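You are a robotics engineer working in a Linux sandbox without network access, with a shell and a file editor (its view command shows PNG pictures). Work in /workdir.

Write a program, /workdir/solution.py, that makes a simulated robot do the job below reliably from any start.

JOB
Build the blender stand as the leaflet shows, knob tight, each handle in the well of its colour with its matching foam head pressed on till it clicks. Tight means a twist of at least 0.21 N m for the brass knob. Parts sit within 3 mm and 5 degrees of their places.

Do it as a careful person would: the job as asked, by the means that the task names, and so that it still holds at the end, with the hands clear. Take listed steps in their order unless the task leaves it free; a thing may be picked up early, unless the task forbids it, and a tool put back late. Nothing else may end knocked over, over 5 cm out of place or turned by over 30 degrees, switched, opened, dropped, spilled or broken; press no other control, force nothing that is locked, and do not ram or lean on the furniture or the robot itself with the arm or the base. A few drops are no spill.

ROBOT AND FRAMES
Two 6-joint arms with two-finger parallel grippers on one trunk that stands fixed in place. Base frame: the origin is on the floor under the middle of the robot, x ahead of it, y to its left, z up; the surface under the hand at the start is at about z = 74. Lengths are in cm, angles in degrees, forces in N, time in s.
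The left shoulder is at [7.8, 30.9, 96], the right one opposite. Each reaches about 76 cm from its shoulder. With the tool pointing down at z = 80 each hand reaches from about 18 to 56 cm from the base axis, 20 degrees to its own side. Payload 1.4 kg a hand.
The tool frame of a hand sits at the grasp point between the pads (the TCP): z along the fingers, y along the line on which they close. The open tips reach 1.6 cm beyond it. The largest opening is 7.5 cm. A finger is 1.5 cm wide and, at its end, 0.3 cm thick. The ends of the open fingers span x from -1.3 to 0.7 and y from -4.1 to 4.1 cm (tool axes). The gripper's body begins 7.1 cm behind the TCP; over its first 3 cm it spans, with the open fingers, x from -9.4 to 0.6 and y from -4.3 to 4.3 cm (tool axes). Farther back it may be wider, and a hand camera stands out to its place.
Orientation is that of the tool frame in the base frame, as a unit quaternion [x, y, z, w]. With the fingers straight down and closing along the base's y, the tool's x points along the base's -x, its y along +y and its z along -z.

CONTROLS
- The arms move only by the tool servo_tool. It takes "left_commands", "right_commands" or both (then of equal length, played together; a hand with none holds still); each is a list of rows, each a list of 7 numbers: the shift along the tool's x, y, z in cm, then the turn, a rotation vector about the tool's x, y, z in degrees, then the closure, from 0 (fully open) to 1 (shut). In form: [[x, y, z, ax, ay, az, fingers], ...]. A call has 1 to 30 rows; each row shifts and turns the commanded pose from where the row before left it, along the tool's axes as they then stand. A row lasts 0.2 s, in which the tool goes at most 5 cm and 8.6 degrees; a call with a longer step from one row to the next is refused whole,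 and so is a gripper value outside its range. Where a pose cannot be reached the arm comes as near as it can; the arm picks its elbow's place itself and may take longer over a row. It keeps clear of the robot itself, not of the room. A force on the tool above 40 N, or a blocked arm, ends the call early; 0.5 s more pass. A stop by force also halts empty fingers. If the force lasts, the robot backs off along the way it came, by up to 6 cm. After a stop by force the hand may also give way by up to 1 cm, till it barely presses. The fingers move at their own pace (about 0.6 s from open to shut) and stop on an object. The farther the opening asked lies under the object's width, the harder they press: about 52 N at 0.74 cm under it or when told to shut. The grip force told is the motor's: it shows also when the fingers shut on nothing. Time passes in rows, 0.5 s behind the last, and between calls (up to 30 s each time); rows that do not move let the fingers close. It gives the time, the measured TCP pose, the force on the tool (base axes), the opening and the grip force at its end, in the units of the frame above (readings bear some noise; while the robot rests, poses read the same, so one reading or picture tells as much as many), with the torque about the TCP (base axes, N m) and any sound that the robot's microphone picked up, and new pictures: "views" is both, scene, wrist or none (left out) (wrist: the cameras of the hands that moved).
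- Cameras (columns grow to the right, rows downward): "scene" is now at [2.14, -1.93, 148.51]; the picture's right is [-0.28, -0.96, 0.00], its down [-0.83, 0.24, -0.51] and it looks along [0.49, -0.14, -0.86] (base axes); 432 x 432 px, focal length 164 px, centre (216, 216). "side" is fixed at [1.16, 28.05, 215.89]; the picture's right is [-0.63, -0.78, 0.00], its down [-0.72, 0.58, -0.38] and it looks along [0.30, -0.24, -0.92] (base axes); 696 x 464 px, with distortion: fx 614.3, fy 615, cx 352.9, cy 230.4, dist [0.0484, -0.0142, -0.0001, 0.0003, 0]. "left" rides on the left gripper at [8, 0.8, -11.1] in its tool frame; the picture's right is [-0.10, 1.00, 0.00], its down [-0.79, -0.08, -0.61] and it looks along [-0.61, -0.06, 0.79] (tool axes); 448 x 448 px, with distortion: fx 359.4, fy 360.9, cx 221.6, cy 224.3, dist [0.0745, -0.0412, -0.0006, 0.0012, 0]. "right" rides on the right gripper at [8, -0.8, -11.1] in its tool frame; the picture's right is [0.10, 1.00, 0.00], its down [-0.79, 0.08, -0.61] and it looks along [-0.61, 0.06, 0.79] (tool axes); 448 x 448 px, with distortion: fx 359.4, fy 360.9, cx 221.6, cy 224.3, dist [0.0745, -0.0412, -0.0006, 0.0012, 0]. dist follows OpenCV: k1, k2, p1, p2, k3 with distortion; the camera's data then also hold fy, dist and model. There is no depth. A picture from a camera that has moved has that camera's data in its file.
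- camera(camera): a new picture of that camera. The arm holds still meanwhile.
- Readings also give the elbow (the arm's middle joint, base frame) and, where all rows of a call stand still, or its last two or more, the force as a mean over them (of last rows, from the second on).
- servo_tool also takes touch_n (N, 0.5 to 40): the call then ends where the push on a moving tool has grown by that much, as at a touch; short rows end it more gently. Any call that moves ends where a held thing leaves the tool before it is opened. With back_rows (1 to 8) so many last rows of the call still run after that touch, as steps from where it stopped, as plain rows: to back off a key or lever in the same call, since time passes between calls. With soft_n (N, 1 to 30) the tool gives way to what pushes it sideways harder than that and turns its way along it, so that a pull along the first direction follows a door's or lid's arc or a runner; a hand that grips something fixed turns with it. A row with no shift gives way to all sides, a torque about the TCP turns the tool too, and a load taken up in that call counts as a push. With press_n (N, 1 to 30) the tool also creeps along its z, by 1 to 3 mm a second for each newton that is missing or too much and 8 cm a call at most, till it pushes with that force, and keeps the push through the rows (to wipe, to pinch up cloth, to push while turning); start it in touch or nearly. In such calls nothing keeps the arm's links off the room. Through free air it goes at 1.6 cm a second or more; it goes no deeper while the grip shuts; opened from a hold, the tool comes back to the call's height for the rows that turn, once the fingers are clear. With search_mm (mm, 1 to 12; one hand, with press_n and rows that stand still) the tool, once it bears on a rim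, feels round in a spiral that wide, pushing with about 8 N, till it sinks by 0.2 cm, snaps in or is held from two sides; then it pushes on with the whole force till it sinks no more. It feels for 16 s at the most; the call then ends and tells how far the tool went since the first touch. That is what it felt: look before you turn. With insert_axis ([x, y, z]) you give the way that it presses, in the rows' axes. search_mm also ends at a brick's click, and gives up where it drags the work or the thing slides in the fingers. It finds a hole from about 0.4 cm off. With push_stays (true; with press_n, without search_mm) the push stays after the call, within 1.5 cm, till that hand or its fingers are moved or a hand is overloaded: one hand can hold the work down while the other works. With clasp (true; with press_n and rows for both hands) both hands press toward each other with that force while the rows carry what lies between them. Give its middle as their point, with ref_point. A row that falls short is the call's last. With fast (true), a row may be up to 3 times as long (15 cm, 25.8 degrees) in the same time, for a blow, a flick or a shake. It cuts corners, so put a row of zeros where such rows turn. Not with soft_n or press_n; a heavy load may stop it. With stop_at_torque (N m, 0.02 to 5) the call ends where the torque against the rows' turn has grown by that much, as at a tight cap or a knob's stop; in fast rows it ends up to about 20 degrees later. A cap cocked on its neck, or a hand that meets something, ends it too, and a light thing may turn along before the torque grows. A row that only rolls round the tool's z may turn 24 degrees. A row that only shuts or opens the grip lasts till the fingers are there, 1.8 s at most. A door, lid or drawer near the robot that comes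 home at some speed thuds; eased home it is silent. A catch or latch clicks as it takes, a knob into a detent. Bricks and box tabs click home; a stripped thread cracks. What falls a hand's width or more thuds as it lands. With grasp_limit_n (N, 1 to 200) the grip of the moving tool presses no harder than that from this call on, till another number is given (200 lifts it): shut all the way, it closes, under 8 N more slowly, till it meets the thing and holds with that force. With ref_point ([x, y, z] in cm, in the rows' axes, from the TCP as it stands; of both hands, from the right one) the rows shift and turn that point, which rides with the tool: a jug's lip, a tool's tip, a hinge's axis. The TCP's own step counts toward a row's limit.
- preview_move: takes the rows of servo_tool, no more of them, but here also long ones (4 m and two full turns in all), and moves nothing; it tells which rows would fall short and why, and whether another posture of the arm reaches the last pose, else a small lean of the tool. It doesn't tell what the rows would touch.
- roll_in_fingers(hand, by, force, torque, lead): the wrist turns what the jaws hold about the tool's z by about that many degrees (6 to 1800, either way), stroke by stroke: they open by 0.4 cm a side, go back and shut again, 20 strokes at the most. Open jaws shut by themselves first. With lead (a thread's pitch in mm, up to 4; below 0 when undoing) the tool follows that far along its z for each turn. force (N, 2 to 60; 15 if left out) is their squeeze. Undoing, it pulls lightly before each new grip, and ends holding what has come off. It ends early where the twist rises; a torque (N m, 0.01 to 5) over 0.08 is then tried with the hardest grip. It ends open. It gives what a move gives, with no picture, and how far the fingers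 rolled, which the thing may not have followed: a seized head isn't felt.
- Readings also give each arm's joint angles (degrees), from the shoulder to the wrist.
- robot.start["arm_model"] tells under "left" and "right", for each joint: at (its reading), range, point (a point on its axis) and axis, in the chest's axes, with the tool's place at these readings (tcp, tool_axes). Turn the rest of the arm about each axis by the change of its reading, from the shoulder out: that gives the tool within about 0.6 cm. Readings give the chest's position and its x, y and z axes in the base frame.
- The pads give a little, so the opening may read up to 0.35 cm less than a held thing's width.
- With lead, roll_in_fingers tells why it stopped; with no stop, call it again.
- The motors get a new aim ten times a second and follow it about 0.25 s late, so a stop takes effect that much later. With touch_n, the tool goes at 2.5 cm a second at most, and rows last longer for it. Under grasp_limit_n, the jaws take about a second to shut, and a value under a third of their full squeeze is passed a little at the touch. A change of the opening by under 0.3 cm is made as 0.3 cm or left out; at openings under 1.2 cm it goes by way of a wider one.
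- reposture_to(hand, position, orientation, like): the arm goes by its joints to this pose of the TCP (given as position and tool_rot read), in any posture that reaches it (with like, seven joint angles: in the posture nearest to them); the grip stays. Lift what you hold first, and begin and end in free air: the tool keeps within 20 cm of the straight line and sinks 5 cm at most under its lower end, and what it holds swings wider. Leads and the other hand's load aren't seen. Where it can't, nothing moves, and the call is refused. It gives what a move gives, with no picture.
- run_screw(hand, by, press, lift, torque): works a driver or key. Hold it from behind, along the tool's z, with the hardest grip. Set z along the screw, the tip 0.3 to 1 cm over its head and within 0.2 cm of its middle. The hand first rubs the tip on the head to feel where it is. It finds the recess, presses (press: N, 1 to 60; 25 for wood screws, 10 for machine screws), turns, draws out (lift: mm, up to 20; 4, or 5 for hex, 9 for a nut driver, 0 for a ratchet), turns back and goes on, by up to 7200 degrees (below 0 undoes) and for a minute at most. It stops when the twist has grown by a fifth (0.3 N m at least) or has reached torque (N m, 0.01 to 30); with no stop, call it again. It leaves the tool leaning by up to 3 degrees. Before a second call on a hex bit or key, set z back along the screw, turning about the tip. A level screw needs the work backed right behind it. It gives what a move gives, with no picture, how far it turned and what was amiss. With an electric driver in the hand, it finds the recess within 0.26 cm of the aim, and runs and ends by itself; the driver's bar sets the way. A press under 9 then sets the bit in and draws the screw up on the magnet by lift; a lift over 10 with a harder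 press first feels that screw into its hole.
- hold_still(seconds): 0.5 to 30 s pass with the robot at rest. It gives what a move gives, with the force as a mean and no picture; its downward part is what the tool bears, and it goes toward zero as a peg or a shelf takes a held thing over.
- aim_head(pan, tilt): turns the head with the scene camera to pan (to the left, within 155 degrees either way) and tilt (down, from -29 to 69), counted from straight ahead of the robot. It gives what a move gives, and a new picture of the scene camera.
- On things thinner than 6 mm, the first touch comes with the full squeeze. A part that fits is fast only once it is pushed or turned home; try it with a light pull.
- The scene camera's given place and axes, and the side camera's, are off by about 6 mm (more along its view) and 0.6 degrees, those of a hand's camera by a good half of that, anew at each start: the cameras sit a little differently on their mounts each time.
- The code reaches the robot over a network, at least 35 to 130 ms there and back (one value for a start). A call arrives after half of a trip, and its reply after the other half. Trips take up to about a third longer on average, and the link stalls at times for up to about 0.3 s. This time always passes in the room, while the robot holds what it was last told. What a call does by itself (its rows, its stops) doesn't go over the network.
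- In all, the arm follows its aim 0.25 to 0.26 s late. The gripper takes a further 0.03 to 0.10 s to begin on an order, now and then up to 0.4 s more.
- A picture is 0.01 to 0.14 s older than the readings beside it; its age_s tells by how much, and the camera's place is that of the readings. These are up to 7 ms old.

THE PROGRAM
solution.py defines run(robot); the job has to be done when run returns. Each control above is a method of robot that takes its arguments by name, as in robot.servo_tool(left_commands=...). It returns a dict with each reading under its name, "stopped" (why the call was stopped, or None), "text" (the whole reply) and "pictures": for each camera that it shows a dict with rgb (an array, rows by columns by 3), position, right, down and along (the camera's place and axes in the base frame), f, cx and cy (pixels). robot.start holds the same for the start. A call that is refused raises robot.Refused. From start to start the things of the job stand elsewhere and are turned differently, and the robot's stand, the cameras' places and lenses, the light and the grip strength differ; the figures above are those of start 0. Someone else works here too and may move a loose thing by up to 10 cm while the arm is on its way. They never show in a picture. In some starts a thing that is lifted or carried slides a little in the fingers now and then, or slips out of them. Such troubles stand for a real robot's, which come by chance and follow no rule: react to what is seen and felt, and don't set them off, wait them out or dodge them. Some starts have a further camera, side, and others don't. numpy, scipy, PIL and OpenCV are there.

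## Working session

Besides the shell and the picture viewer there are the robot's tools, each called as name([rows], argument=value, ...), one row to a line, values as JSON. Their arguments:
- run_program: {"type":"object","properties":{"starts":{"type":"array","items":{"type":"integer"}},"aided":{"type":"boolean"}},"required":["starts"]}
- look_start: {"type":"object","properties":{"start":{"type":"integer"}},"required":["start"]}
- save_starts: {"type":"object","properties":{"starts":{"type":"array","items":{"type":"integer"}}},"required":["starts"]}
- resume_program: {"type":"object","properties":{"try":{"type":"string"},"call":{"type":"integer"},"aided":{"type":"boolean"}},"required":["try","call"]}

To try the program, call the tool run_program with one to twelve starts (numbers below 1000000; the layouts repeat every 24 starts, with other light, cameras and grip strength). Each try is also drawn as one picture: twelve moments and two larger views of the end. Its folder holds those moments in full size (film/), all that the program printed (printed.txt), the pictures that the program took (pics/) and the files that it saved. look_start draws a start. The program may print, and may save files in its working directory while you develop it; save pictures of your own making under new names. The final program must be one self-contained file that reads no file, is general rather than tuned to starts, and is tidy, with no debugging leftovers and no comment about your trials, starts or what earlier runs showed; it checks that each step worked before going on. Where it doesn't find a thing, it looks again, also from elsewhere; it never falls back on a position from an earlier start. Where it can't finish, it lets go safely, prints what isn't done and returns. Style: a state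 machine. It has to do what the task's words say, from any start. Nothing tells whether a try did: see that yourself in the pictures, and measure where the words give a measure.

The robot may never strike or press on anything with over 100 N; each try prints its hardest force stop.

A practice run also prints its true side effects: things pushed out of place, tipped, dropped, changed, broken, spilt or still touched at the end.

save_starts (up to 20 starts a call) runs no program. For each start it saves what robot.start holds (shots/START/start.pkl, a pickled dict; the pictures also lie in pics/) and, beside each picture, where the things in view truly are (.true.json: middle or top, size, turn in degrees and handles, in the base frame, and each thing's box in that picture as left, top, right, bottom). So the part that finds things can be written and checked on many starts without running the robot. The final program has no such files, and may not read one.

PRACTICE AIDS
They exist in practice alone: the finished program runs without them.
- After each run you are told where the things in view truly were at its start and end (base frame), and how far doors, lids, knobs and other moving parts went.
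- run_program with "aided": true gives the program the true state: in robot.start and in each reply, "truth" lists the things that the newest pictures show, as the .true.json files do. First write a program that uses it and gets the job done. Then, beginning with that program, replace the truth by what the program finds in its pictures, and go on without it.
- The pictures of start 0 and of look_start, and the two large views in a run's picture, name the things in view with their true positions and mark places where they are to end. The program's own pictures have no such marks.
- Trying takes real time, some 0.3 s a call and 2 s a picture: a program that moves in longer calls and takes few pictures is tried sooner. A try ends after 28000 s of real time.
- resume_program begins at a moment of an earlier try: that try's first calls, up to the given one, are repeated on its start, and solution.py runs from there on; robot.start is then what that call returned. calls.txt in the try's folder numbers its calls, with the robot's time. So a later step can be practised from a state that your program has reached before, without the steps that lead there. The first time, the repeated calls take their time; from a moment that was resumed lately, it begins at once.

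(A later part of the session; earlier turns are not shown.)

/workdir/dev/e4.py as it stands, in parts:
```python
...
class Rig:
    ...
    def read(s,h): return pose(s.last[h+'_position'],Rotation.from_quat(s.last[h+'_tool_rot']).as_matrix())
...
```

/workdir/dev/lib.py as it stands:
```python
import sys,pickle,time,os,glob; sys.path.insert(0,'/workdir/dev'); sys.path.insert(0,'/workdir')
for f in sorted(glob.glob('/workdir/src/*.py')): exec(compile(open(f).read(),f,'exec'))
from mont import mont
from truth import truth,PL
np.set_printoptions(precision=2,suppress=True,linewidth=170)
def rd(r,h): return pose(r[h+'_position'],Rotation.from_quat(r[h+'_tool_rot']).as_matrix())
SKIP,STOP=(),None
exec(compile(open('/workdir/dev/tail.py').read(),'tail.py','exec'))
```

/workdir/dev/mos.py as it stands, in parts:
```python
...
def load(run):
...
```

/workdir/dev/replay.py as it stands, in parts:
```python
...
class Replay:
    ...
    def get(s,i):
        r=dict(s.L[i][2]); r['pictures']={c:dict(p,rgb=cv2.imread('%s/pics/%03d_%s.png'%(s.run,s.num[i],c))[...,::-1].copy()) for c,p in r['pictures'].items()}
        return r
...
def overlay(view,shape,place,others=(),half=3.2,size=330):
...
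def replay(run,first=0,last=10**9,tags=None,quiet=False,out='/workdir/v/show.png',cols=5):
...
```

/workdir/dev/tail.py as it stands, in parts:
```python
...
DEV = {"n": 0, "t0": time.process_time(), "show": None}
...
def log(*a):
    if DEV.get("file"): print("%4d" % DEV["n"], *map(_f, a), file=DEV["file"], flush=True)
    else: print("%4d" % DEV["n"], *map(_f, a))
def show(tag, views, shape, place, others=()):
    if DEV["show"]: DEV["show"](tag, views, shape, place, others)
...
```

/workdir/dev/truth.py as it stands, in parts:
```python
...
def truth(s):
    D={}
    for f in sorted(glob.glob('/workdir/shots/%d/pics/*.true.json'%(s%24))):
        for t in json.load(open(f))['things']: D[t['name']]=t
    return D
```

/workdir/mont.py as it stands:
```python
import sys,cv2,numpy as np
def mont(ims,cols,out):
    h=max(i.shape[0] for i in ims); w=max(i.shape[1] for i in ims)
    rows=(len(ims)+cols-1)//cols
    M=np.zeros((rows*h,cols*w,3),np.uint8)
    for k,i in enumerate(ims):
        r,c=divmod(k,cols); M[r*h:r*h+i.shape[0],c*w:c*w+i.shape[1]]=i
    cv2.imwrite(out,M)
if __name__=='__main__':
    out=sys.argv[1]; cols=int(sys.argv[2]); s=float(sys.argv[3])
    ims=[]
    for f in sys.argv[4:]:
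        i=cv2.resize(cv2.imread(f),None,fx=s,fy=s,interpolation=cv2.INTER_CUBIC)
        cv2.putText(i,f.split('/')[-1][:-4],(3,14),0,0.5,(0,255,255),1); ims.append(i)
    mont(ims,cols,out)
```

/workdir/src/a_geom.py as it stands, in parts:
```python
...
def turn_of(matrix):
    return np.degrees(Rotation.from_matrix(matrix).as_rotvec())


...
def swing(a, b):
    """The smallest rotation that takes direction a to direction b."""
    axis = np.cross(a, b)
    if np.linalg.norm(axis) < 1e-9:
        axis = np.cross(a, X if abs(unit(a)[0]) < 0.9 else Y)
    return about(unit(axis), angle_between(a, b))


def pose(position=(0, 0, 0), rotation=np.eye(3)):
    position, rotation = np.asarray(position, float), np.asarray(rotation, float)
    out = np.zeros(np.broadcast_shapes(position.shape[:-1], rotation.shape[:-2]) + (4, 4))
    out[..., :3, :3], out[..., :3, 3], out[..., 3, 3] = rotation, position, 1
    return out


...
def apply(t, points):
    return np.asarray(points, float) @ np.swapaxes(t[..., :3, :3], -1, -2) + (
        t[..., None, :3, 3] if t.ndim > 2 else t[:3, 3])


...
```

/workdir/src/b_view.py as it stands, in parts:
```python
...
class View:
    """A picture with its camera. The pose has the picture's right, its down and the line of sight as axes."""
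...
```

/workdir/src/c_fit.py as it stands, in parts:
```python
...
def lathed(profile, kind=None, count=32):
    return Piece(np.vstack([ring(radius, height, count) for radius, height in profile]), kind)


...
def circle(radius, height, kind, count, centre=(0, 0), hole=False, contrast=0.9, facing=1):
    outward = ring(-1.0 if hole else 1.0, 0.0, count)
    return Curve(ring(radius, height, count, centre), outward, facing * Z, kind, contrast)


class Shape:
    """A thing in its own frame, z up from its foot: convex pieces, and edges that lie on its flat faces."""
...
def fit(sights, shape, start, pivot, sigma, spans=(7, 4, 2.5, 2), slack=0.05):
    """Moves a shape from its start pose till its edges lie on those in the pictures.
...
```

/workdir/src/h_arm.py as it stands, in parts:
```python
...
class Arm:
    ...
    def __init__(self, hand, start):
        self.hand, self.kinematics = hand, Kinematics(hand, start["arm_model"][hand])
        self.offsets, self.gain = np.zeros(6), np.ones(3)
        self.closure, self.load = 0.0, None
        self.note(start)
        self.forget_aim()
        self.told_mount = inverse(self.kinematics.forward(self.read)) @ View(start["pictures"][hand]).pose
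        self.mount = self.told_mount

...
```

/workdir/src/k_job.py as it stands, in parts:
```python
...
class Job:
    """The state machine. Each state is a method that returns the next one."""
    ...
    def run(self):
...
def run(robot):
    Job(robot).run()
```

```bash
cd /workdir; cat dev/truth.py; cat dev/t2.py dev/mos.py; grep -n "found\|inspect\|TROUBLE" runs/013_start3/log.txt | cut -c1-160; ls shots | head -30
```

```text
import json,glob,pickle,numpy as np
PL=pickle.load(open('/workdir/dev/plates.pkl','rb'))
def truth(s):
    D={}
    for f in sorted(glob.glob('/workdir/shots/%d/pics/*.true.json'%(s%24))):
        for t in json.load(open(f))['things']: D[t['name']]=t
    return D
from mos import *
for s in map(int,sys.argv[1:]):
    B,V=load('runs/008_start%d'%s); b=Bench(B); t0=time.time()
    b.find_mat(V); b.find_leaflet(V); lf=inverse(B)@b.leaflet
    print('==',s,b.mat.ravel(),lf[:2,3],'lean %.1f yaw %.1f'%(angle_between(lf[:3,2],Z),heading(lf[:3,0])),'%.1fs'%(time.time()-t0))
    T=true_parts(s,B); line=[]
    for n,p in b.parts.items():
        r=search(b,V,p)
        if not r: line.append(n+' NONE'); continue
        sc,p.pose=r[0]; other=[x[0] for x in r if np.linalg.norm(apply(x[1],p.height/2*Z)-p.middle)>3]+[0]
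        e=np.linalg.norm(p.middle-T[n][0][:3,3]) if n in T else -1; tl=angle_between(p.pose[:3,2],Z)
        if e>.7 or sc<.7 or other[0]>sc-.15 or tl>5 or (n in T and T[n][1]>5): line.append('%s %.2f/%.2f e%.1f t%d(%s)'%(n,sc,other[0],e,tl,T[n][1] if n in T else '?'))
    print('; '.join(line),'%.1fs'%(time.time()-t0))
    b.find_clutter(V); pickle.dump(b.__dict__|{'parts':{n:p.pose for n,p in b.parts.items()}},open('runs/008_start%d/bench.pkl'%s,'wb'))
from lib import *
def load(run):
    B,out=pickle.load(open(run+'/views.pkl','rb')); V=[]
    def mk(t,h,T,C,p,gain):
        v=View(p,gain); v.pose=C; v.hand=h; v.tool=T; v.tag=t
        v.cover(hand_shapes(T,7.5,False)); return v
    W={h:[] for h in HANDS}
    for o in out:
        v=mk(*o,(1,1,1)); px=v.project(apply(B,ring(3.5,0,24))); ok=sample(v.free.astype(np.float32),px)>.99
        if ok.sum()>8: W[v.hand].append(np.median(sample(v.rgb,px)[ok],0))
    return B,[mk(*o,200/np.median(W[o[1]],0)) for o in out]
def true_parts(s,B):
    b=PL[s%24][:2,3]; Bt=pose([round((b[0]-46)/5)*5+46,round((b[1]+2)/5)*5-2,76.6]); E=B@inverse(Bt); out={}
    for n,t in truth(s).items():
        w=n.split(); name=(w[0]+' '+w[2]) if len(w)==3 else w[1]
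        out[name]=(E@pose(t['centre'],about(Z,t['yaw'])),t['tilt'],t['size'][2])
    return out
4:  53 found disc 0.97 [54.79 -41.36 76.09] 0.00
5:  53 found teal handle 0.73 [32.39 8.65 78.91] 0.00
6:  53 found blue handle 0.86 [50.00 8.83 79.13] 0.00
7:  53 found purple handle 0.72 [43.27 18.83 79.20] 0.00
8:  53 found pink handle 0.60 [48.76 13.69 78.90] 0.00
9:  53 found red handle 0.75 [36.87 26.58 79.20] 0.00
10:  53 found orange handle 0.65 [31.88 -5.73 79.08] 0.00
11:  53 found yellow handle 0.81 [41.40 8.56 79.20] 0.00
12:  53 found green handle 0.75 [63.86 10.10 79.08] 0.00
13:  53 found spacer 0.89 [54.02 20.23 76.37] 0.00
14:  53 found knob 0.88 [37.06 1.99 75.68] 0.00
15:  53 found teal head 0.90 [28.76 -26.62 75.16] 0.00
16:  53 found blue head 0.89 [35.65 -14.43 75.90] 0.00
17:  53 found purple head 0.90 [65.32 -5.45 75.66] 0.00
18:  53 found pink head 0.88 [34.12 -37.88 76.08] 0.00
19:  53 found red head 0.94 [57.95 -22.92 76.10] 0.00
20:  53 found orange head 0.94 [40.61 -37.78 75.80] 0.00
21:  53 found yellow head 0.93 [38.63 -26.57 75.85] 0.00
22:  53 found green head 0.94 [42.28 -22.36 76.10] 0.00
23:  53 found sleeve 0.75 [30.37 -29.08 76.93] 41.75
26:  57 inspect spacer [53.75 20.16 74.77] slope 0.05 yaw -27.64 share 0.95 90 like 0.91 [0.95 0.94]
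82: 112 inspect disc [54.83 -41.39 74.74] slope 6.09 yaw 3.39 share 0.99 184 like 0.95 [0.97 0.96]
147: 176 inspect sleeve [30.72 -28.02 74.46] slope 5.75 yaw -6.43 share 0.44 31 like 0.32 [0.33 0.35 0.50]
150: 186 inspect sleeve [29.59 -40.39 76.02] slope 85.53 yaw -27.77 share 0.58 59 like 0.62 [0.45 0.59 0.75]
153: 188 TROUBLE the right arm fell short
157: 199 inspect sleeve [38.70 -40.51 74.59] slope 5.27 yaw -28.13 share 0.33 28 like 0.28 [0.47 0.40 0.48]
159: 203 inspect sleeve [32.84 -40.13 74.42] slope 72.11 yaw 167.25 share 0.47 43 like 0.55 [0.60 0.54 0.58]
161: 207 inspect sleeve [30.77 -40.41 74.19] slope 6.06 yaw -7.27 share 0.40 33 like 0.39 [0.49 0.44 0.53]
0
1
10
11
12
13
14
15
16
17
18
19
2
20
21
22
23
3
4
5
6
7
8
9
```

```bash
cd /workdir; cat runs/013_start7/log.txt | cut -c1-200 | sed -n '205,260p'
```

```text
 228    to 1.92 [-0.01 -0.01 0.13 0.02 -0.03 -0.16] F [-0.95 0.63 1.96] T [0.09 0.02 0.03]
 229    to 1.47 [-0.03 -0.03 0.04 0.10 -0.01 -0.17] F [1.14 -0.96 2.10] T [0.07 0.00 0.05]
 230    to 1.03 [-0.02 -0.02 0.06 0.18 -0.07 -0.13] F [0.40 -0.29 1.96] T [0.02 0.03 0.00]
 231    to 0.59 [0.02 -0.03 0.11 0.19 -0.10 -0.15] F [-1.09 1.00 2.64] T [0.08 0.03 -0.01]
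 232    to 0.14 [-0.07 -0.03 0.07 0.06 -0.01 -0.10] F [-1.48 0.63 2.21] T [0.09 0.01 0.03]
 233    to -0.30 [-0.07 -0.01 0.16 0.04 0.01 -0.09] F [1.80 -1.19 5.63] T [0.13 0.05 0.01]
 233 -- release sleeve
 235 -- check sleeve
 238 check sleeve [0.01 -0.00 0.01 0.02 0.01 -89.59] share 0.96 43
 238 -- choose sleeve
 238 -- locate knob
 243 inspect knob [52.72 18.95 74.79] slope 0.00 yaw 0.00 share 0.81 64 like 0.97 [0.98 0.98]
 243 -- approach knob
 243 pick left cost 0.01 angles [-13.37 52.55 76.42 36.18 -2.16 -8.08] tilt 15.00
 246 hover [-0.25 -0.11 -0.02] share 0.59 22
 246 -- grasp knob
 250 grasp: miss [0.00 0.02 -0.06 0.04 0.25 0.04] gap 2.90 of 2.90 force [-7.07 2.47 2.39] moved [-0.00 -0.02 0.04 -0.07 0.12 -0.04]
 252 held [0.15 -0.04 -0.19 -0.20 5.23 0.12] share 0.81 29
 252 -- carry knob
 252 put True [45.99 3.73 86.40] angles [-33.58 37.71 75.68 46.29 -0.52 0.70] tilt 20.34
 253 observer 132.68 [3.55 -26.96 12.68]
 254 -- align knob
 255    to 2.85 [-0.06 -0.01 -0.03 -0.03 0.01 0.09] F [-3.63 2.48 -1.29] T [0.03 0.08 0.09]
 256    to 2.55 [0.01 -0.08 0.04 -0.09 -0.23 0.08] F [0.08 0.09 2.02] T [0.06 0.02 0.03]
 257   anchor [-2.09 1.70] 0.83 171
 257   anchor [-0.66 -2.93] 0.84 136
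 257   sight: change [-0.30 0.07 0.12 -2.14 4.47 -0.26] share 0.68 38 at [-0.29 -0.01 2.70 -2.23 4.25 -0.18]
 258    to 2.44 [-0.14 -0.01 -0.11 -0.12 0.27 -0.09] F [7.37 -5.15 -0.15] T [-0.01 0.06 -0.08]
 259    to 2.17 [-0.13 0.04 0.04 0.10 0.28 -0.03] F [0.34 0.19 -0.14] T [0.02 0.08 -0.05]
 260    to 1.91 [0.04 0.05 0.12 0.04 -0.09 -0.02] F [0.36 0.33 1.95] T [0.01 0.06 -0.06]
 261    to 1.65 [0.04 0.03 0.01 0.05 0.01 -0.03] F [0.34 0.67 1.88] T [0.03 0.11 -0.02]
 262   anchor [-0.53 1.20] 0.85 163
 262   anchor [-0.61 -2.43] 0.84 132
 262   sight: change [0.03 -0.06 -0.02 -0.01 -0.87 -0.75] share 0.67 39 at [0.06 -0.02 1.63 0.05 -0.84 -0.78]
 262 -- screw_on knob
 263    to 1.45 [-0.05 0.01 0.08 0.03 0.35 0.05] F [-7.08 5.89 -2.16] T [-0.07 -0.04 -0.06]
 264    to 1.27 [-0.09 0.05 -0.30 -0.08 0.34 0.39] F [2.83 -2.34 1.08] T [0.02 0.11 -0.06]
 265    to 1.08 [-0.08 0.03 -0.15 -0.08 0.35 0.38] F [0.13 -0.18 -0.19] T [0.02 0.05 -0.06]
 266    to 0.90 [-0.08 -0.05 0.02 -0.02 0.35 0.29] F [-4.63 4.07 -0.50] T [-0.01 0.04 -0.03]
 267    to 0.72 [-0.10 -0.01 0.10 -0.02 0.41 0.32] F [-1.54 1.18 2.39] T [-0.01 0.21 0.02]
 268    to 0.53 [-0.09 0.04 0.19 -0.00 0.43 0.35] F [-0.72 0.63 5.53] T [0.04 0.18 -0.02]
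 269   anchor [1.17 0.17] 0.84 148
 269   anchor [-0.20 -1.43] 0.74 110
 269   sight: change [0.02 -0.12 0.03 -0.24 1.20 0.19] share 0.79 44 at [-0.07 -0.08 0.75 -0.24 1.61 0.55]
 269 range -45 45
 271   turn 15 tz 0.11 F [3.40 -2.78 -1.53] T [-0.12 -0.02 0.11] miss [-0.13 0.03 -0.08 -0.11 -0.46 -0.26] gap 2.94
 272   turn 30 tz 0.13 F [-7.78 4.99 -2.60] T [-0.14 0.08 0.12] miss [-0.10 0.01 0.03 -0.07 -0.11 -0.32] gap 2.94
 273   turn 45 tz 0.13 F [-7.53 4.61 -0.85] T [-0.07 0.12 0.10] miss [-0.07 0.06 0.01 -0.22 -0.17 -0.25] gap 2.94
 276 knob at [0.00 -0.03 0.59 -3.78 4.36 0.00] 0.69
 279   turn 60 tz 0.18 F [7.57 -6.45 -0.17] T [-0.11 0.02 0.15] miss [-0.08 0.03 0.07 -0.20 -0.29 -0.37] gap 2.94
 280   turn 75 tz 0.14 F [6.46 -5.43 -0.24] T [-0.08 0.03 0.12] miss [-0.09 0.02 0.06 -0.01 -0.11 -0.27] gap 2.94
 281   turn 90 tz 0.10 F [4.44 -3.15 -0.07] T [-0.08 -0.07 0.10] miss [-0.08 0.07 0.07 -0.04 -0.29 -0.26] gap 2.94
 282   turn 105 tz 0.14 F [4.31 -3.69 0.00] T [-0.08 -0.07 0.14] miss [-0.05 0.07 0.11 -0.17 -0.21 -0.33] gap 2.94
 283   turn 120 tz 0.15 F [-7.10 4.09 -0.03] T [-0.07 0.04 0.13] miss [0.00 0.06 0.14 -0.15 -0.20 -0.42] gap 2.90
 284   turn 135 tz 0.15 F [-8.20 4.23 -0.23] T [0.00 0.05 0.12] miss [-0.00 0.06 0.12 -0.51 -0.10 -0.15] gap 2.90
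 287 knob at [0.02 -0.01 0.56 -4.26 4.58 0.00] 0.66
```

```bash
cd /workdir/dev; python replay.py 013_start7 240 300; python - <<'E'
from truth import *
for n,t in truth(3).items(): print(n,t['centre'],t['size'],t.get('tilt'))
E
grep "knob at\|turn" ../runs/013_start7/log.txt | tail -22 | cut -c1-170
```

```text
thick spacer [53.4, 20.2, 76.5] [2.8, 2.8, 3.4] 0
holed disc [54.8, -41.1, 76.0] [15.0, 15.0, 2.4] 6
slim sleeve [31.8, 0.0, 76.8] [2.2, 2.2, 4.0] 0
red blender handle [36.3, 26.7, 79.0] [2.6, 2.5, 8.5] 0
orange blender handle [31.4, -5.7, 79.0] [2.6, 2.5, 8.5] 0
yellow blender handle [40.8, 8.7, 79.0] [2.6, 2.5, 8.5] 0
green blender handle [63.3, 10.3, 79.0] [2.6, 2.5, 8.5] 0
teal blender handle [31.9, 8.7, 79.0] [2.6, 2.5, 8.5] 0
blue blender handle [49.3, 8.9, 79.0] [2.6, 2.5, 8.5] 0
purple blender handle [42.8, 18.9, 79.0] [2.6, 2.5, 8.5] 0
pink blender handle [48.1, 13.8, 79.0] [2.6, 2.5, 8.5] 0
brass knob [36.6, 2.1, 75.8] [3.0, 3.0, 2.0] 0
red foam head [57.7, -22.6, 75.9] [2.8, 2.8, 2.3] 0
orange foam head [40.5, -37.5, 75.9] [2.8, 2.8, 2.3] 0
yellow foam head [38.5, -26.4, 75.9] [2.8, 2.8, 2.3] 0
green foam head [42.0, -22.2, 75.9] [2.8, 2.8, 2.3] 0
 386 knob at [0.01 0.07 0.30 -2.32 3.80 0.00] 0.63
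 389   turn 960 tz 0.14 F [6.49 -5.88 1.72] T [-0.06 0.01 0.12] miss [-0.14 0.07 0.07 0.13 -0.39 -0.19] gap 2.90
 390   turn 975 tz 0.12 F [6.37 -5.33 2.42] T [-0.03 0.08 0.10] miss [-0.11 -0.02 0.09 -0.14 -0.31 -0.27] gap 2.90
 391   turn 990 tz 0.14 F [7.09 -5.10 1.26] T [-0.04 0.11 0.13] miss [-0.12 0.02 0.10 -0.20 -0.44 -0.01] gap 2.90
 392   turn 1005 tz 0.11 F [-2.10 0.67 -0.87] T [-0.09 -0.06 0.11] miss [-0.11 0.05 0.11 -0.19 -0.45 -0.01] gap 2.90
 393   turn 1020 tz 0.13 F [-7.59 4.15 -0.07] T [-0.08 -0.01 0.11] miss [-0.07 0.08 0.14 -0.34 -0.35 0.15] gap 2.90
 394   turn 1035 tz 0.13 F [-7.63 3.88 0.15] T [0.05 0.02 0.10] miss [0.01 0.06 0.18 -0.33 -0.60 0.07] gap 2.90
 397 knob at [-0.02 0.05 0.29 -2.39 3.79 0.00] 0.66
 400   turn 1050 tz 0.14 F [6.92 -6.30 0.19] T [-0.08 0.01 0.11] miss [-0.12 0.04 0.10 0.09 0.02 -0.20] gap 2.90
 401   turn 1065 tz 0.12 F [7.49 -5.72 -0.04] T [-0.13 0.08 0.10] miss [-0.07 -0.04 0.09 -0.03 -0.32 -0.28] gap 2.90
 402   turn 1080 tz 0.12 F [6.86 -5.21 1.18] T [-0.04 0.10 0.11] miss [-0.08 -0.03 0.12 -0.17 -0.36 -0.39] gap 2.90
 403   turn 1095 tz 0.13 F [-3.09 1.66 -3.28] T [-0.08 -0.11 0.12] miss [-0.06 0.10 0.16 -0.06 -0.40 -0.26] gap 2.90
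 404   turn 1110 tz 0.12 F [-7.17 4.61 -0.06] T [-0.02 0.12 0.10] miss [-0.02 0.04 0.23 -0.11 -0.31 -0.27] gap 2.90
 405   turn 1125 tz 0.13 F [-4.19 1.19 -0.03] T [-0.02 0.10 0.11] miss [0.01 0.08 0.18 -0.07 -0.42 -0.25] gap 2.90
 408 knob at [-0.01 0.04 0.28 -2.69 3.66 0.00] 0.70
 411   turn 1140 tz 0.10 F [6.10 -5.49 2.93] T [0.01 0.06 0.08] miss [-0.12 0.09 0.05 -0.18 -0.21 0.09] gap 2.90
 412   turn 1155 tz 0.12 F [6.00 -5.66 2.44] T [0.09 0.01 0.11] miss [-0.08 0.09 0.04 0.10 -0.44 0.14] gap 2.90
 413   turn 1170 tz 0.09 F [6.58 -4.84 2.49] T [0.01 0.08 0.09] miss [-0.08 0.05 0.03 -0.14 -0.58 -0.10] gap 2.90
 414   turn 1185 tz 0.13 F [-1.08 0.32 -1.42] T [-0.07 -0.07 0.13] miss [-0.06 0.08 0.07 -0.08 -0.43 0.11] gap 2.90
 415   turn 1200 tz 0.16 F [-7.50 4.45 0.17] T [-0.05 0.08 0.14] miss [-0.03 0.01 0.12 -0.24 -0.37 -0.03] gap 2.90
 416   turn 1215 tz 0.14 F [-8.03 3.86 0.06] T [0.02 0.03 0.11] miss [0.02 0.04 0.11 -0.39 -0.36 -0.08] gap 2.90
 419 knob at [-0.04 0.01 0.26 -3.17 3.63 0.00] 0.70Traceback (most recent call last):
  File "/workdir/dev/replay.py", line 43, in <module>
    a=sys.argv; replay('/workdir/runs/'+a[1],int(a[2]) if len(a)>2 else 0,int(a[3]) if len(a)>3 else 10**9,a[4].split(',') if len(a)>4 else None,quiet=True)
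                ~~~~~~^^^^^^^^^^^^^^^^^^^^^^^^^^^^^^^^^^^^^^^^^^^^^^^^^^^^^^^^^^^^^^^^^^^^^^^^^^^^^^^^^^^^^^^^^^^^^^^^^^^^^^^^^^^^^^^^^^^^^^^^^^^^^^^^^^^^^^
  File "/workdir/dev/replay.py", line 37, in replay
    try: job.run()
         ~~~~~~~^^
  File "/workdir/src/k_job.py", line 18, in run
    state = state()
  File "/workdir/src/k_job.py", line 292, in screw_on
    return KNOB_TEST(self)  # dev
           ^^^^^^^^^
NameError: name 'KNOB_TEST' is not defined
```

View /workdir/v/show.png

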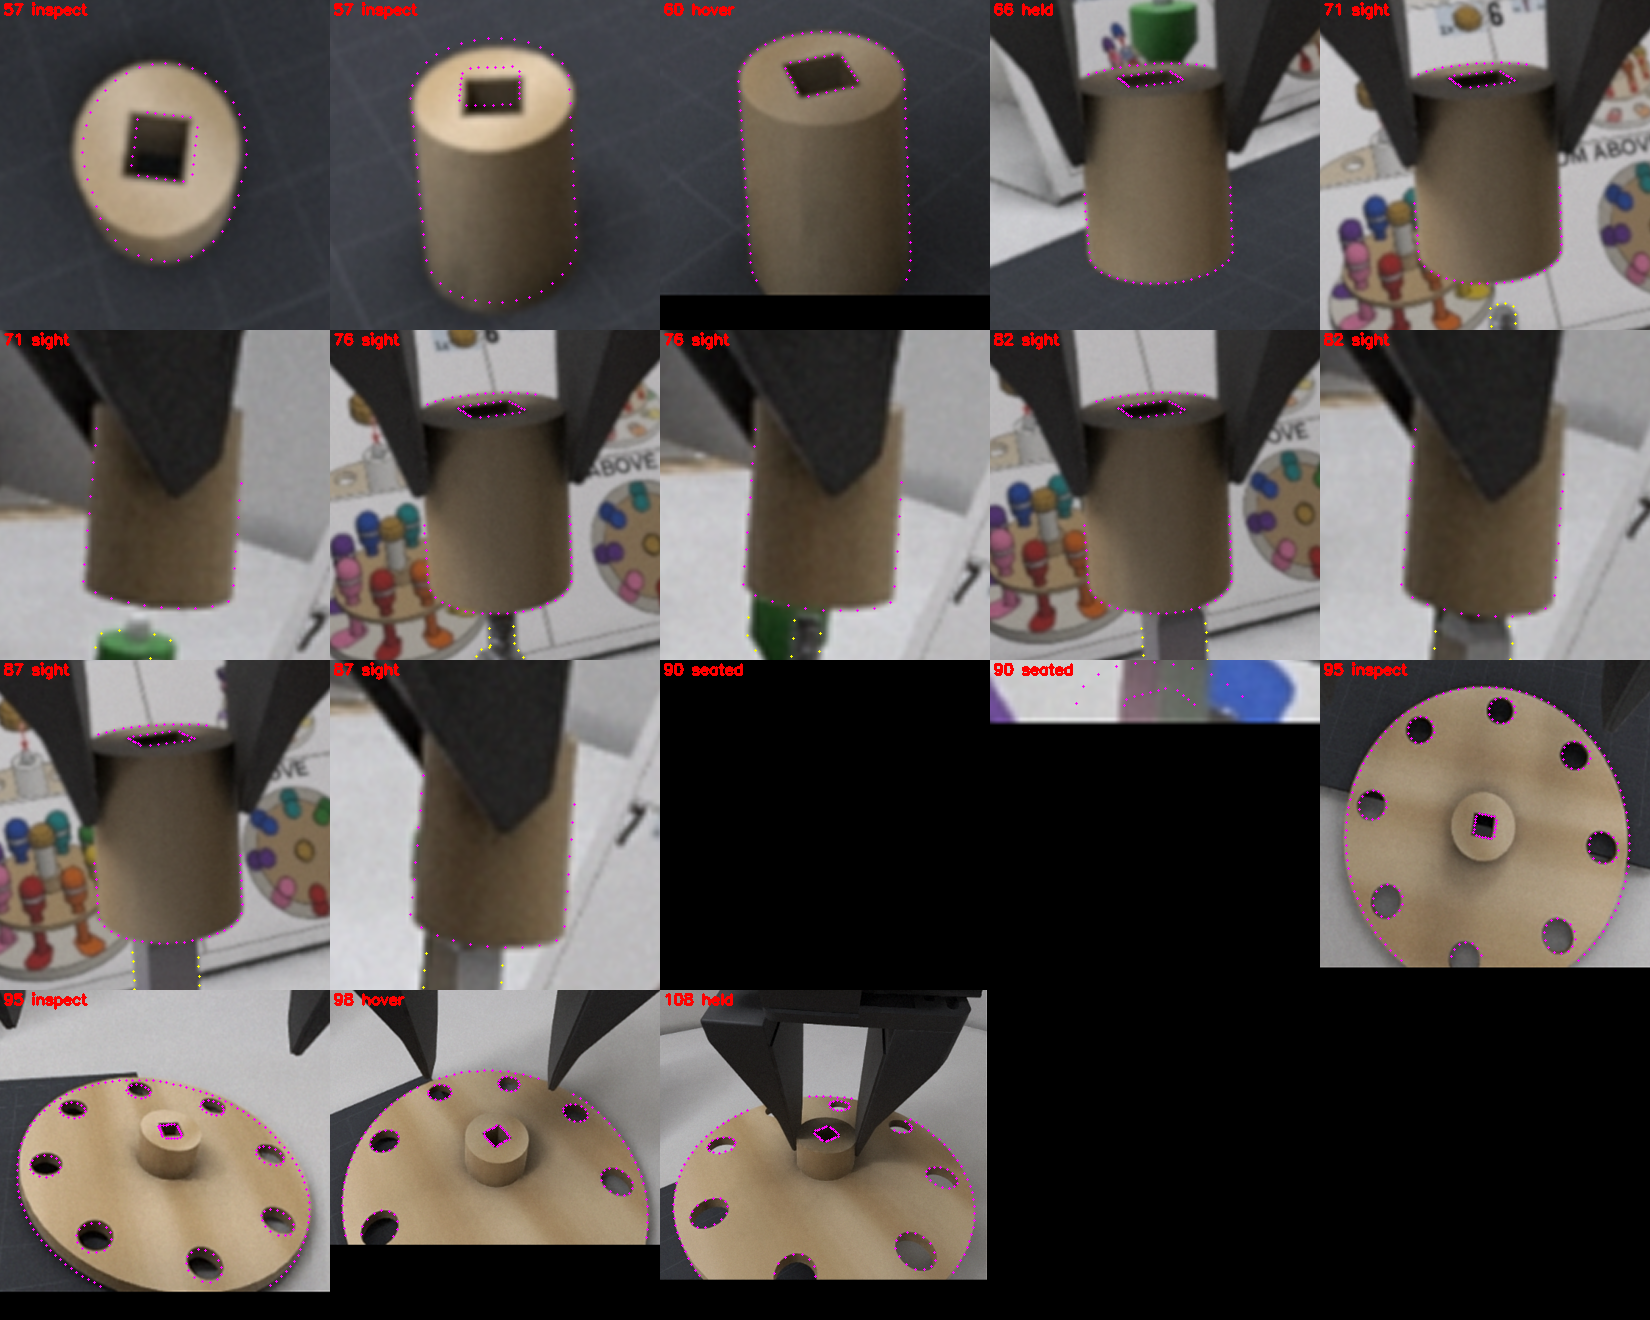

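```bash
cd /workdir/dev; python - <<'E'
from replay import *
import lib
exec(open('x2.py').read(),vars(lib))
replay('/workdir/runs/013_start7',240,290,quiet=True)
E
```

```text
(no output)
```

View /workdir/v/show.png

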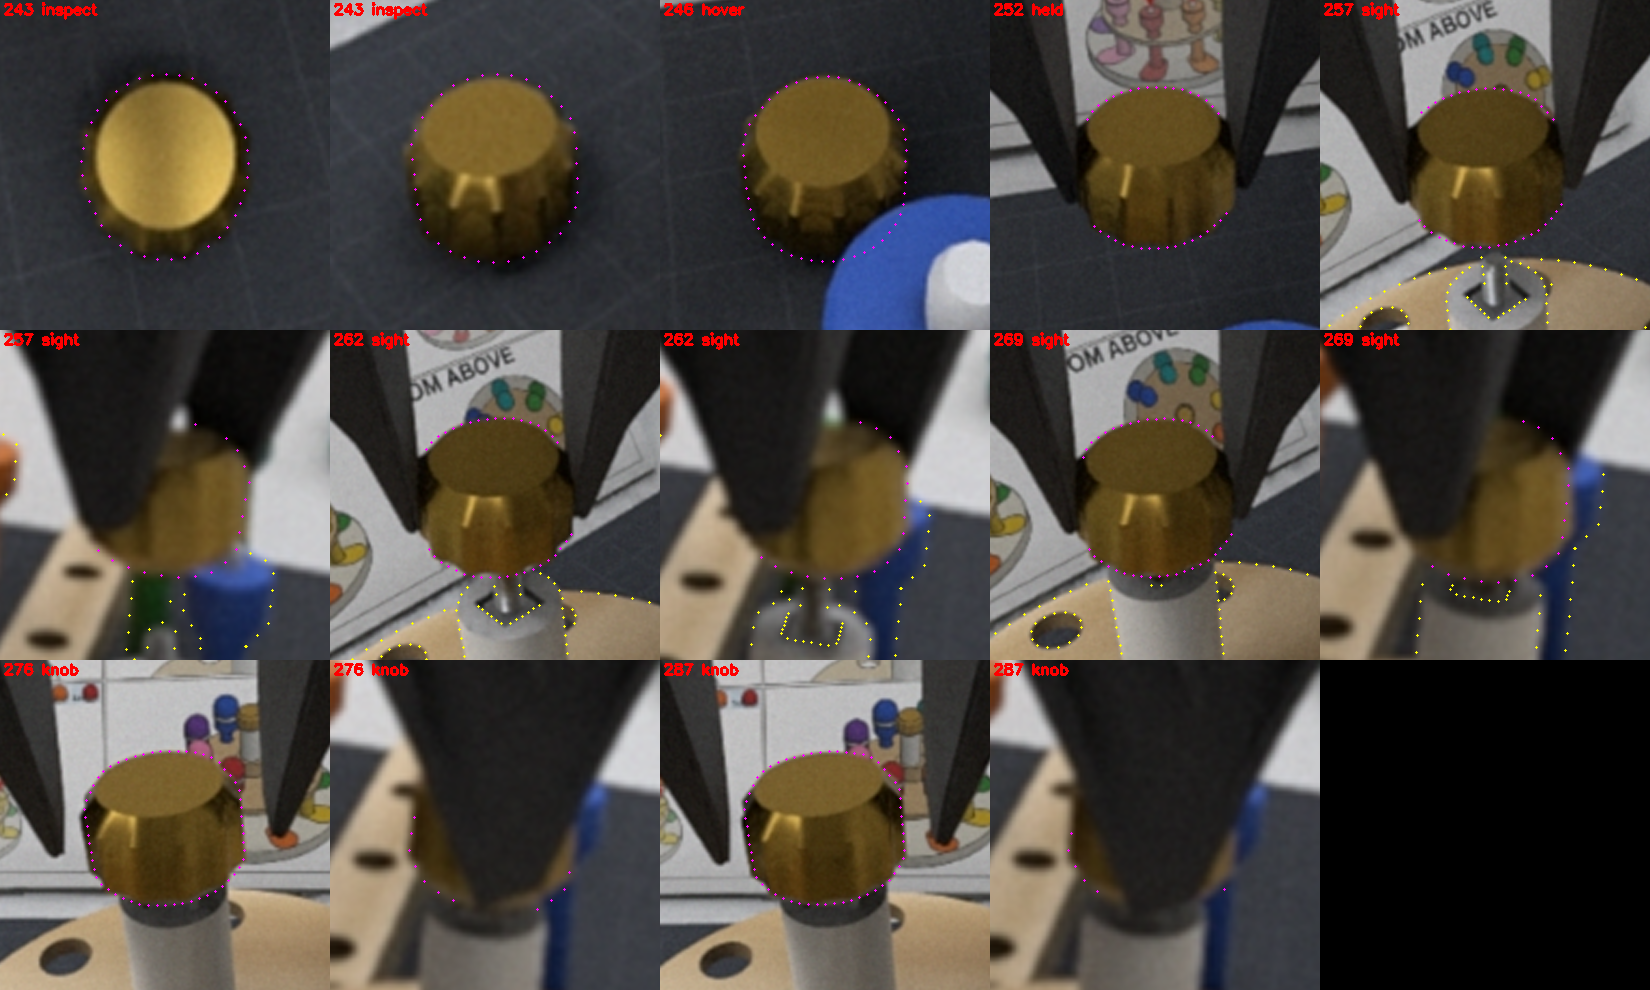

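```bash
cd /workdir/dev; cat > k1.py <<'E'
from replay import *
import lib
exec(open('x2.py').read(),vars(lib))
got=[]
job=Job(Replay('/workdir/runs/013_start7',420))
DEV['show']=lambda tag,views,shape,place,others: got.append((DEV['n'],tag,views,place)) if DEV['n']>240 else None
vars(lib)['log']=lambda *a:None
try: job.run()
except End: pass
pickle.dump((got,job.bench.plate),open('/tmp/knob.pkl','wb'))
E
python k1.py; cat > k2.py <<'E'
from replay import *
import lib
got,plate=pickle.load(open('/tmp/knob.pkl','rb'))
old=View.likeness
View.likeness=lambda s,k: np.ones_like(s.hue) if k=='any' else old(s,k)
ims=[]
for name,sh in (('top only',Shape([lathed([(1.3,0),(1.48,.25),(1.48,1.55),(1.2,2.0)])],[circle(1.2,2.0,'brass',48,contrast=0)])),
   ('top+outl',Shape([lathed([(1.3,0),(1.48,.25),(1.48,1.55),(1.2,2.0)],'brass')],[circle(1.2,2.0,'brass',48,contrast=0)])),
   ('top+outl2',Shape([lathed([(1.35,0),(1.48,.15),(1.48,1.5),(1.2,2.0)],'brass')],[circle(1.2,2.0,'brass',48,contrast=0)])),
   ('top+outl3',Shape([lathed([(1.44,0),(1.44,1.5),(1.2,2.0)],'brass')],[circle(1.2,2.0,'brass',48,contrast=0)])),
   ):
    print(name)
    for n,tag,views,place in got[:9]:
        if tag in('knob','inspect','hover'): place=pose(apply(place,Z)-Z)
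        f=fit([(v,v.hands) for v in views],sh,place,pose(apply(place,Z)),[.3,.3,.3,6,6,.01],(8,5,3,2),1.0 if tag=='inspect' else .05)
        print('  ',n,tag,(apply(f.pose,Z)-plate[:3,3]),turn_of(swing(Z,f.pose[:3,2]))[:2],'%.2f'%f.share,f.count)
        if name=='top+outl3': ims+=[overlay(v,sh,f.pose) for v in views]
mont(ims[:15],5,'/workdir/v/show.png')
E
python k2.py
```

```text
top only
   243 inspect [ 6.71 15.27 -0.79] [-0.39 -0.47] 0.99 95
   246 hover [ 6.54 15.12 -0.89] [-0.17 -0.26] 0.98 47
   252 held [ 6.35 15.16  3.92] [0.82 1.22] 0.94 45
   257 sight [-0.2   0.14 13.41] [-1.34 -4.46] 0.93 62
   262 sight [ 0.01 -0.03 12.37] [-1.52 -9.21] 0.94 64
   269 sight [-0.07 -0.   11.47] [-0.23 -6.73] 0.91 61
   276 knob [ 0.    0.   11.35] [0.   0.18] 0.98 47
   287 knob [-0.02  0.01 11.33] [0.05 0.36] 0.98 47
   298 knob [-0.01  0.01 11.31] [0.12 0.31] 0.98 47
top+outl
   243 inspect [ 6.73 15.24 -0.82] [-1.   -0.46] 0.90 158
   246 hover [ 6.57 15.12 -0.92] [ 0.08 -0.57] 0.74 74
   252 held [ 6.65 15.12  3.71] [ 0.5  -0.44] 0.86 73
   257 sight [-0.19  0.14 13.42] [-1.54 -4.63] 0.75 95
   262 sight [ 0.03 -0.03 12.37] [-1.68 -9.48] 0.83 104
   269 sight [-0.07 -0.01 11.48] [-0.5  -6.79] 0.77 96
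   276 knob [ 0.02 -0.   11.35] [-0.26 -0.01] 0.71 84
   287 knob [ 0.07  0.03 11.29] [0.08 0.03] 0.64 74
   298 knob [ 0.03  0.03 11.29] [0.39 0.18] 0.67 79
top+outl2
   243 inspect [ 6.73 15.23 -0.84] [-1.29 -0.37] 0.85 149
   246 hover [ 6.63 15.11 -0.99] [-0.27 -1.11] 0.75 75
   252 held [ 6.74 15.11  3.64] [ 0.68 -0.9 ] 0.82 70
   257 sight [-0.2   0.14 13.42] [-1.61 -4.39] 0.70 89
   262 sight [ 0.02 -0.03 12.37] [-1.76 -9.31] 0.76 97
   269 sight [-0.07  0.   11.48] [-0.31 -6.71] 0.72 91
   276 knob [ 0.   -0.01 11.36] [-0.29  0.05] 0.66 80
   287 knob [ 0.36  0.09 11.14] [ 0.4  -0.88] 0.62 74
   298 knob [ 0.02  0.02 11.29] [0.28 0.2 ] 0.63 74
top+outl3
   243 inspect [ 6.71 15.27 -0.77] [-0.76 -0.5 ] 0.84 147
   246 hover [ 6.6  15.11 -0.95] [-0.57 -0.89] 0.75 75
   252 held [ 6.84 15.09  3.57] [ 0.47 -1.46] 0.70 62
   257 sight [-0.21  0.14 13.42] [-1.77 -4.15] 0.69 89
   262 sight [ 0.01 -0.03 12.37] [-1.72 -9.2 ] 0.70 90
   269 sight [-0.09  0.   11.49] [-0.53 -6.47] 0.67 85
   276 knob [-0.03 -0.02 11.38] [-0.37  0.16] 0.59 72
   287 knob [-0.    0.01 11.33] [0.09 0.29] 0.63 74
   298 knob [-0.02  0.01 11.32] [0.07 0.3 ] 0.61 74
```

View /workdir/v/show.png

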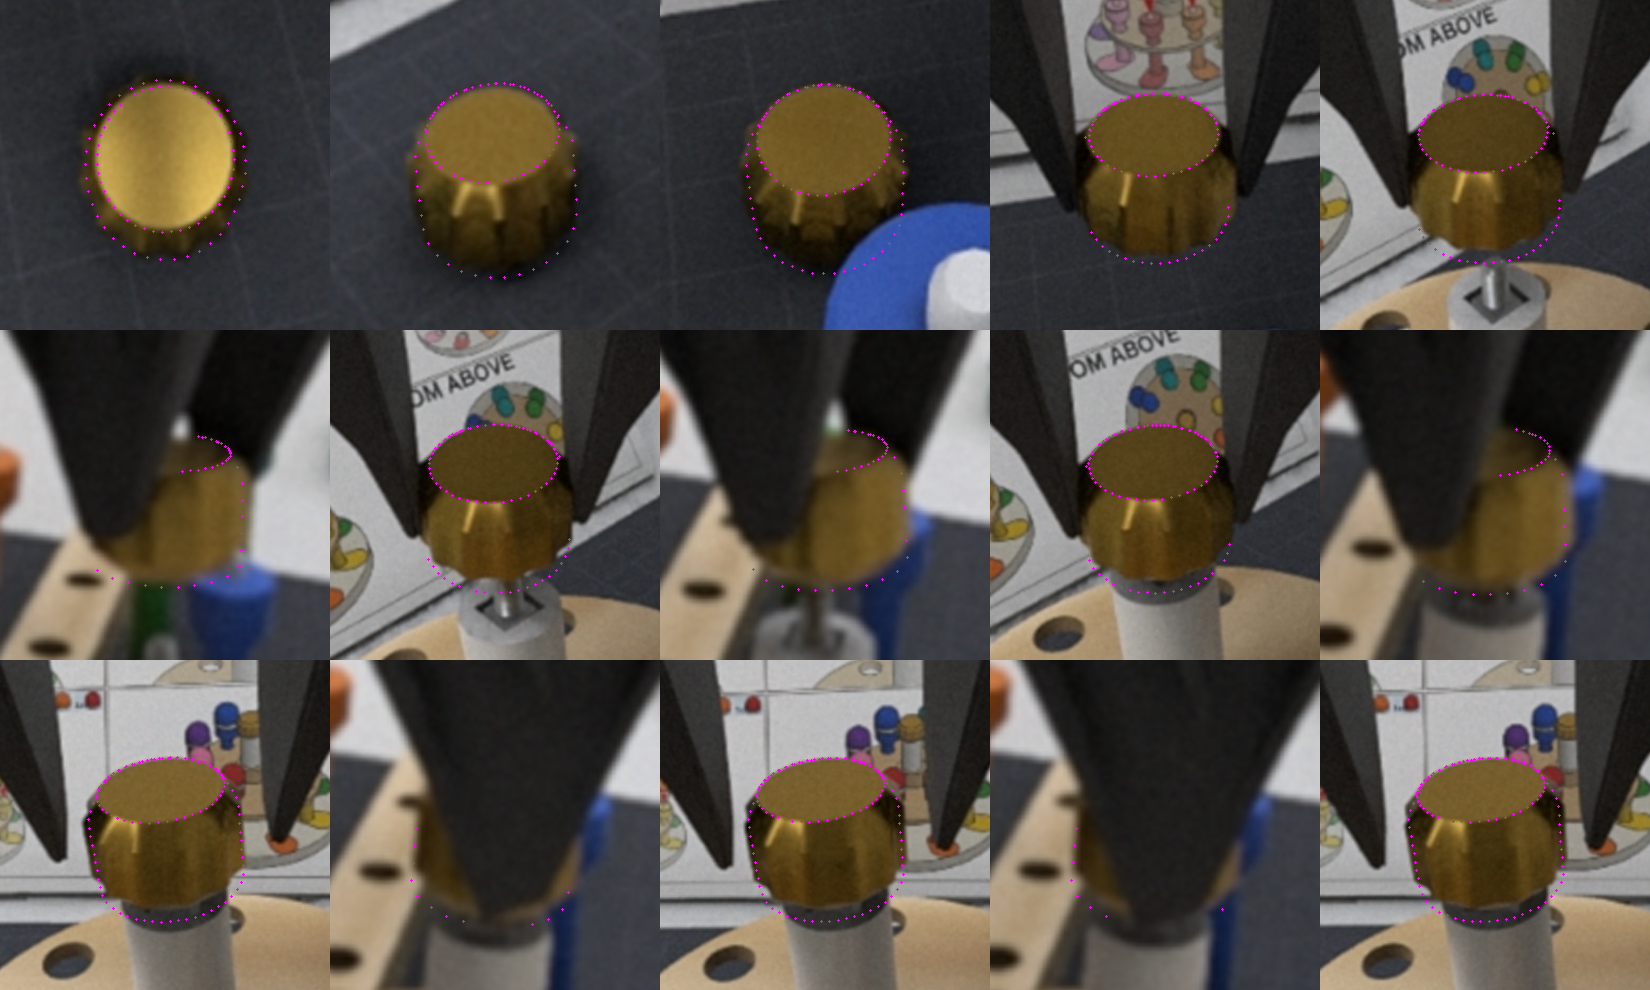

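```bash
cd /workdir/dev; python - <<'E'
from replay import *
L=pickle.load(open('/workdir/runs/013_start3/log.pkl','rb'))
print(L[188][2]['text'][:1500]); print(np.array(L[188][1]['right_commands']).round(1)[-6:])
print(L[0][2]['arm_model']['right'])
job=replay('/workdir/runs/013_start3',172,210,quiet=True)
E
```

```text
t: 311.8
left_position: [23.49, 44.88, 103.16]
left_tool_rot: [-0.244, 0.966, 0.022, 0.084]
left_wrist_force: [1.3, 0.4, 0.1]
left_ft_torque: [0.06, 0.0, 0.02]
left_finger_gap: 3.72
left_gripper_force: 0.1
left_joint angles: [-39.6, -7.6, 0.0, 99.0, 78.8, 88.1, -11.1]
left_elbow: [4.82, 29.0, 122.21]
right_position: [30.24, -40.29, 85.97]
right_tool_rot: [0.019, 0.906, 0.098, 0.412]
right_wrist_force: [0.4, -0.7, 3.7]
right_ft_torque: [-0.05, 0.06, -0.02]
right_finger_gap: 4.11
right_gripper_force: 0.1
right_joint angles: [-42.7, -13.1, 0.0, 155.4, 3.2, 51.1, -27.8]
right_elbow: [3.09, -27.32, 121.7]
right hand out of reach, approached as far as the arm can: row 7 (row 7: the arm would meet the robot's body; short by 1.3 cm and 0.0 degrees)
right joints allow a turn about the tool's z of: [150.0, 0.0]
chest position: [0.0, 0.03, 96.0]
chest axes: [[1.0, 0.0, 0.0], [0.0, 1.0, 0.0], [0.0, 0.0, 1.0]]
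head pan, tilt: [-0.1, 55.0]
[[-0.5 -0.2  0.7 -0.3 -4.3  4.   0.5]
 [-0.  -0.1  0.9 -0.6 -3.5  3.2  0.5]
 [ 2.1 -0.5  1.7 -0.   0.  -0.   0.5]
 [ 2.1 -0.5  1.7  0.  -0.   0.   0.5]
 [ 0.   0.   0.   0.   0.   0.   0.5]
 [ 0.   0.   0.   0.   0.   0.   0.5]]
{'at': [26.58, 8.31, 0.0, 89.14, 82.18, 89.53, 26.12], 'range': [[-148.0, 173.0], [-88.0, 118.0], [0.0, 0.0], [2.0, 175.0], [-88.0, 88.0], [2.0, 178.0], [-118.0, 118.0]], 'point': [[6.0, -30.0, -4.09], [7.79, -29.1, 0.0], [7.79, -29.1, 0.0], [11.2, -27.39, 26.12], [33.62, -16.18, 28.89], [37.2, -14.39, 21.52], [33.67, -16.12, 17.96]], 'axis': [[0.0, 0.0, 1.0], [-0.4475, 0.8943, 0.0], [0.0, 0.0, 0.0], [-0.4475, 0.8943, 0.0], [-0.4475, 0.8943, 0.0], [-0.8943, -0.4475, -0.0064], [0.002, 0.0102, -0.9999]], 'slides': [False, False, False, False, False, False, False], 'tcp': [29.3, -16.02, 4.85], 'tool_axes': [[-1.0, -0.0081, -0.0021], [-0.0082, 0.9999, 0.0102], [0.002, 0.0102, -0.9999]]}
Trouble: the right arm fell short.
```

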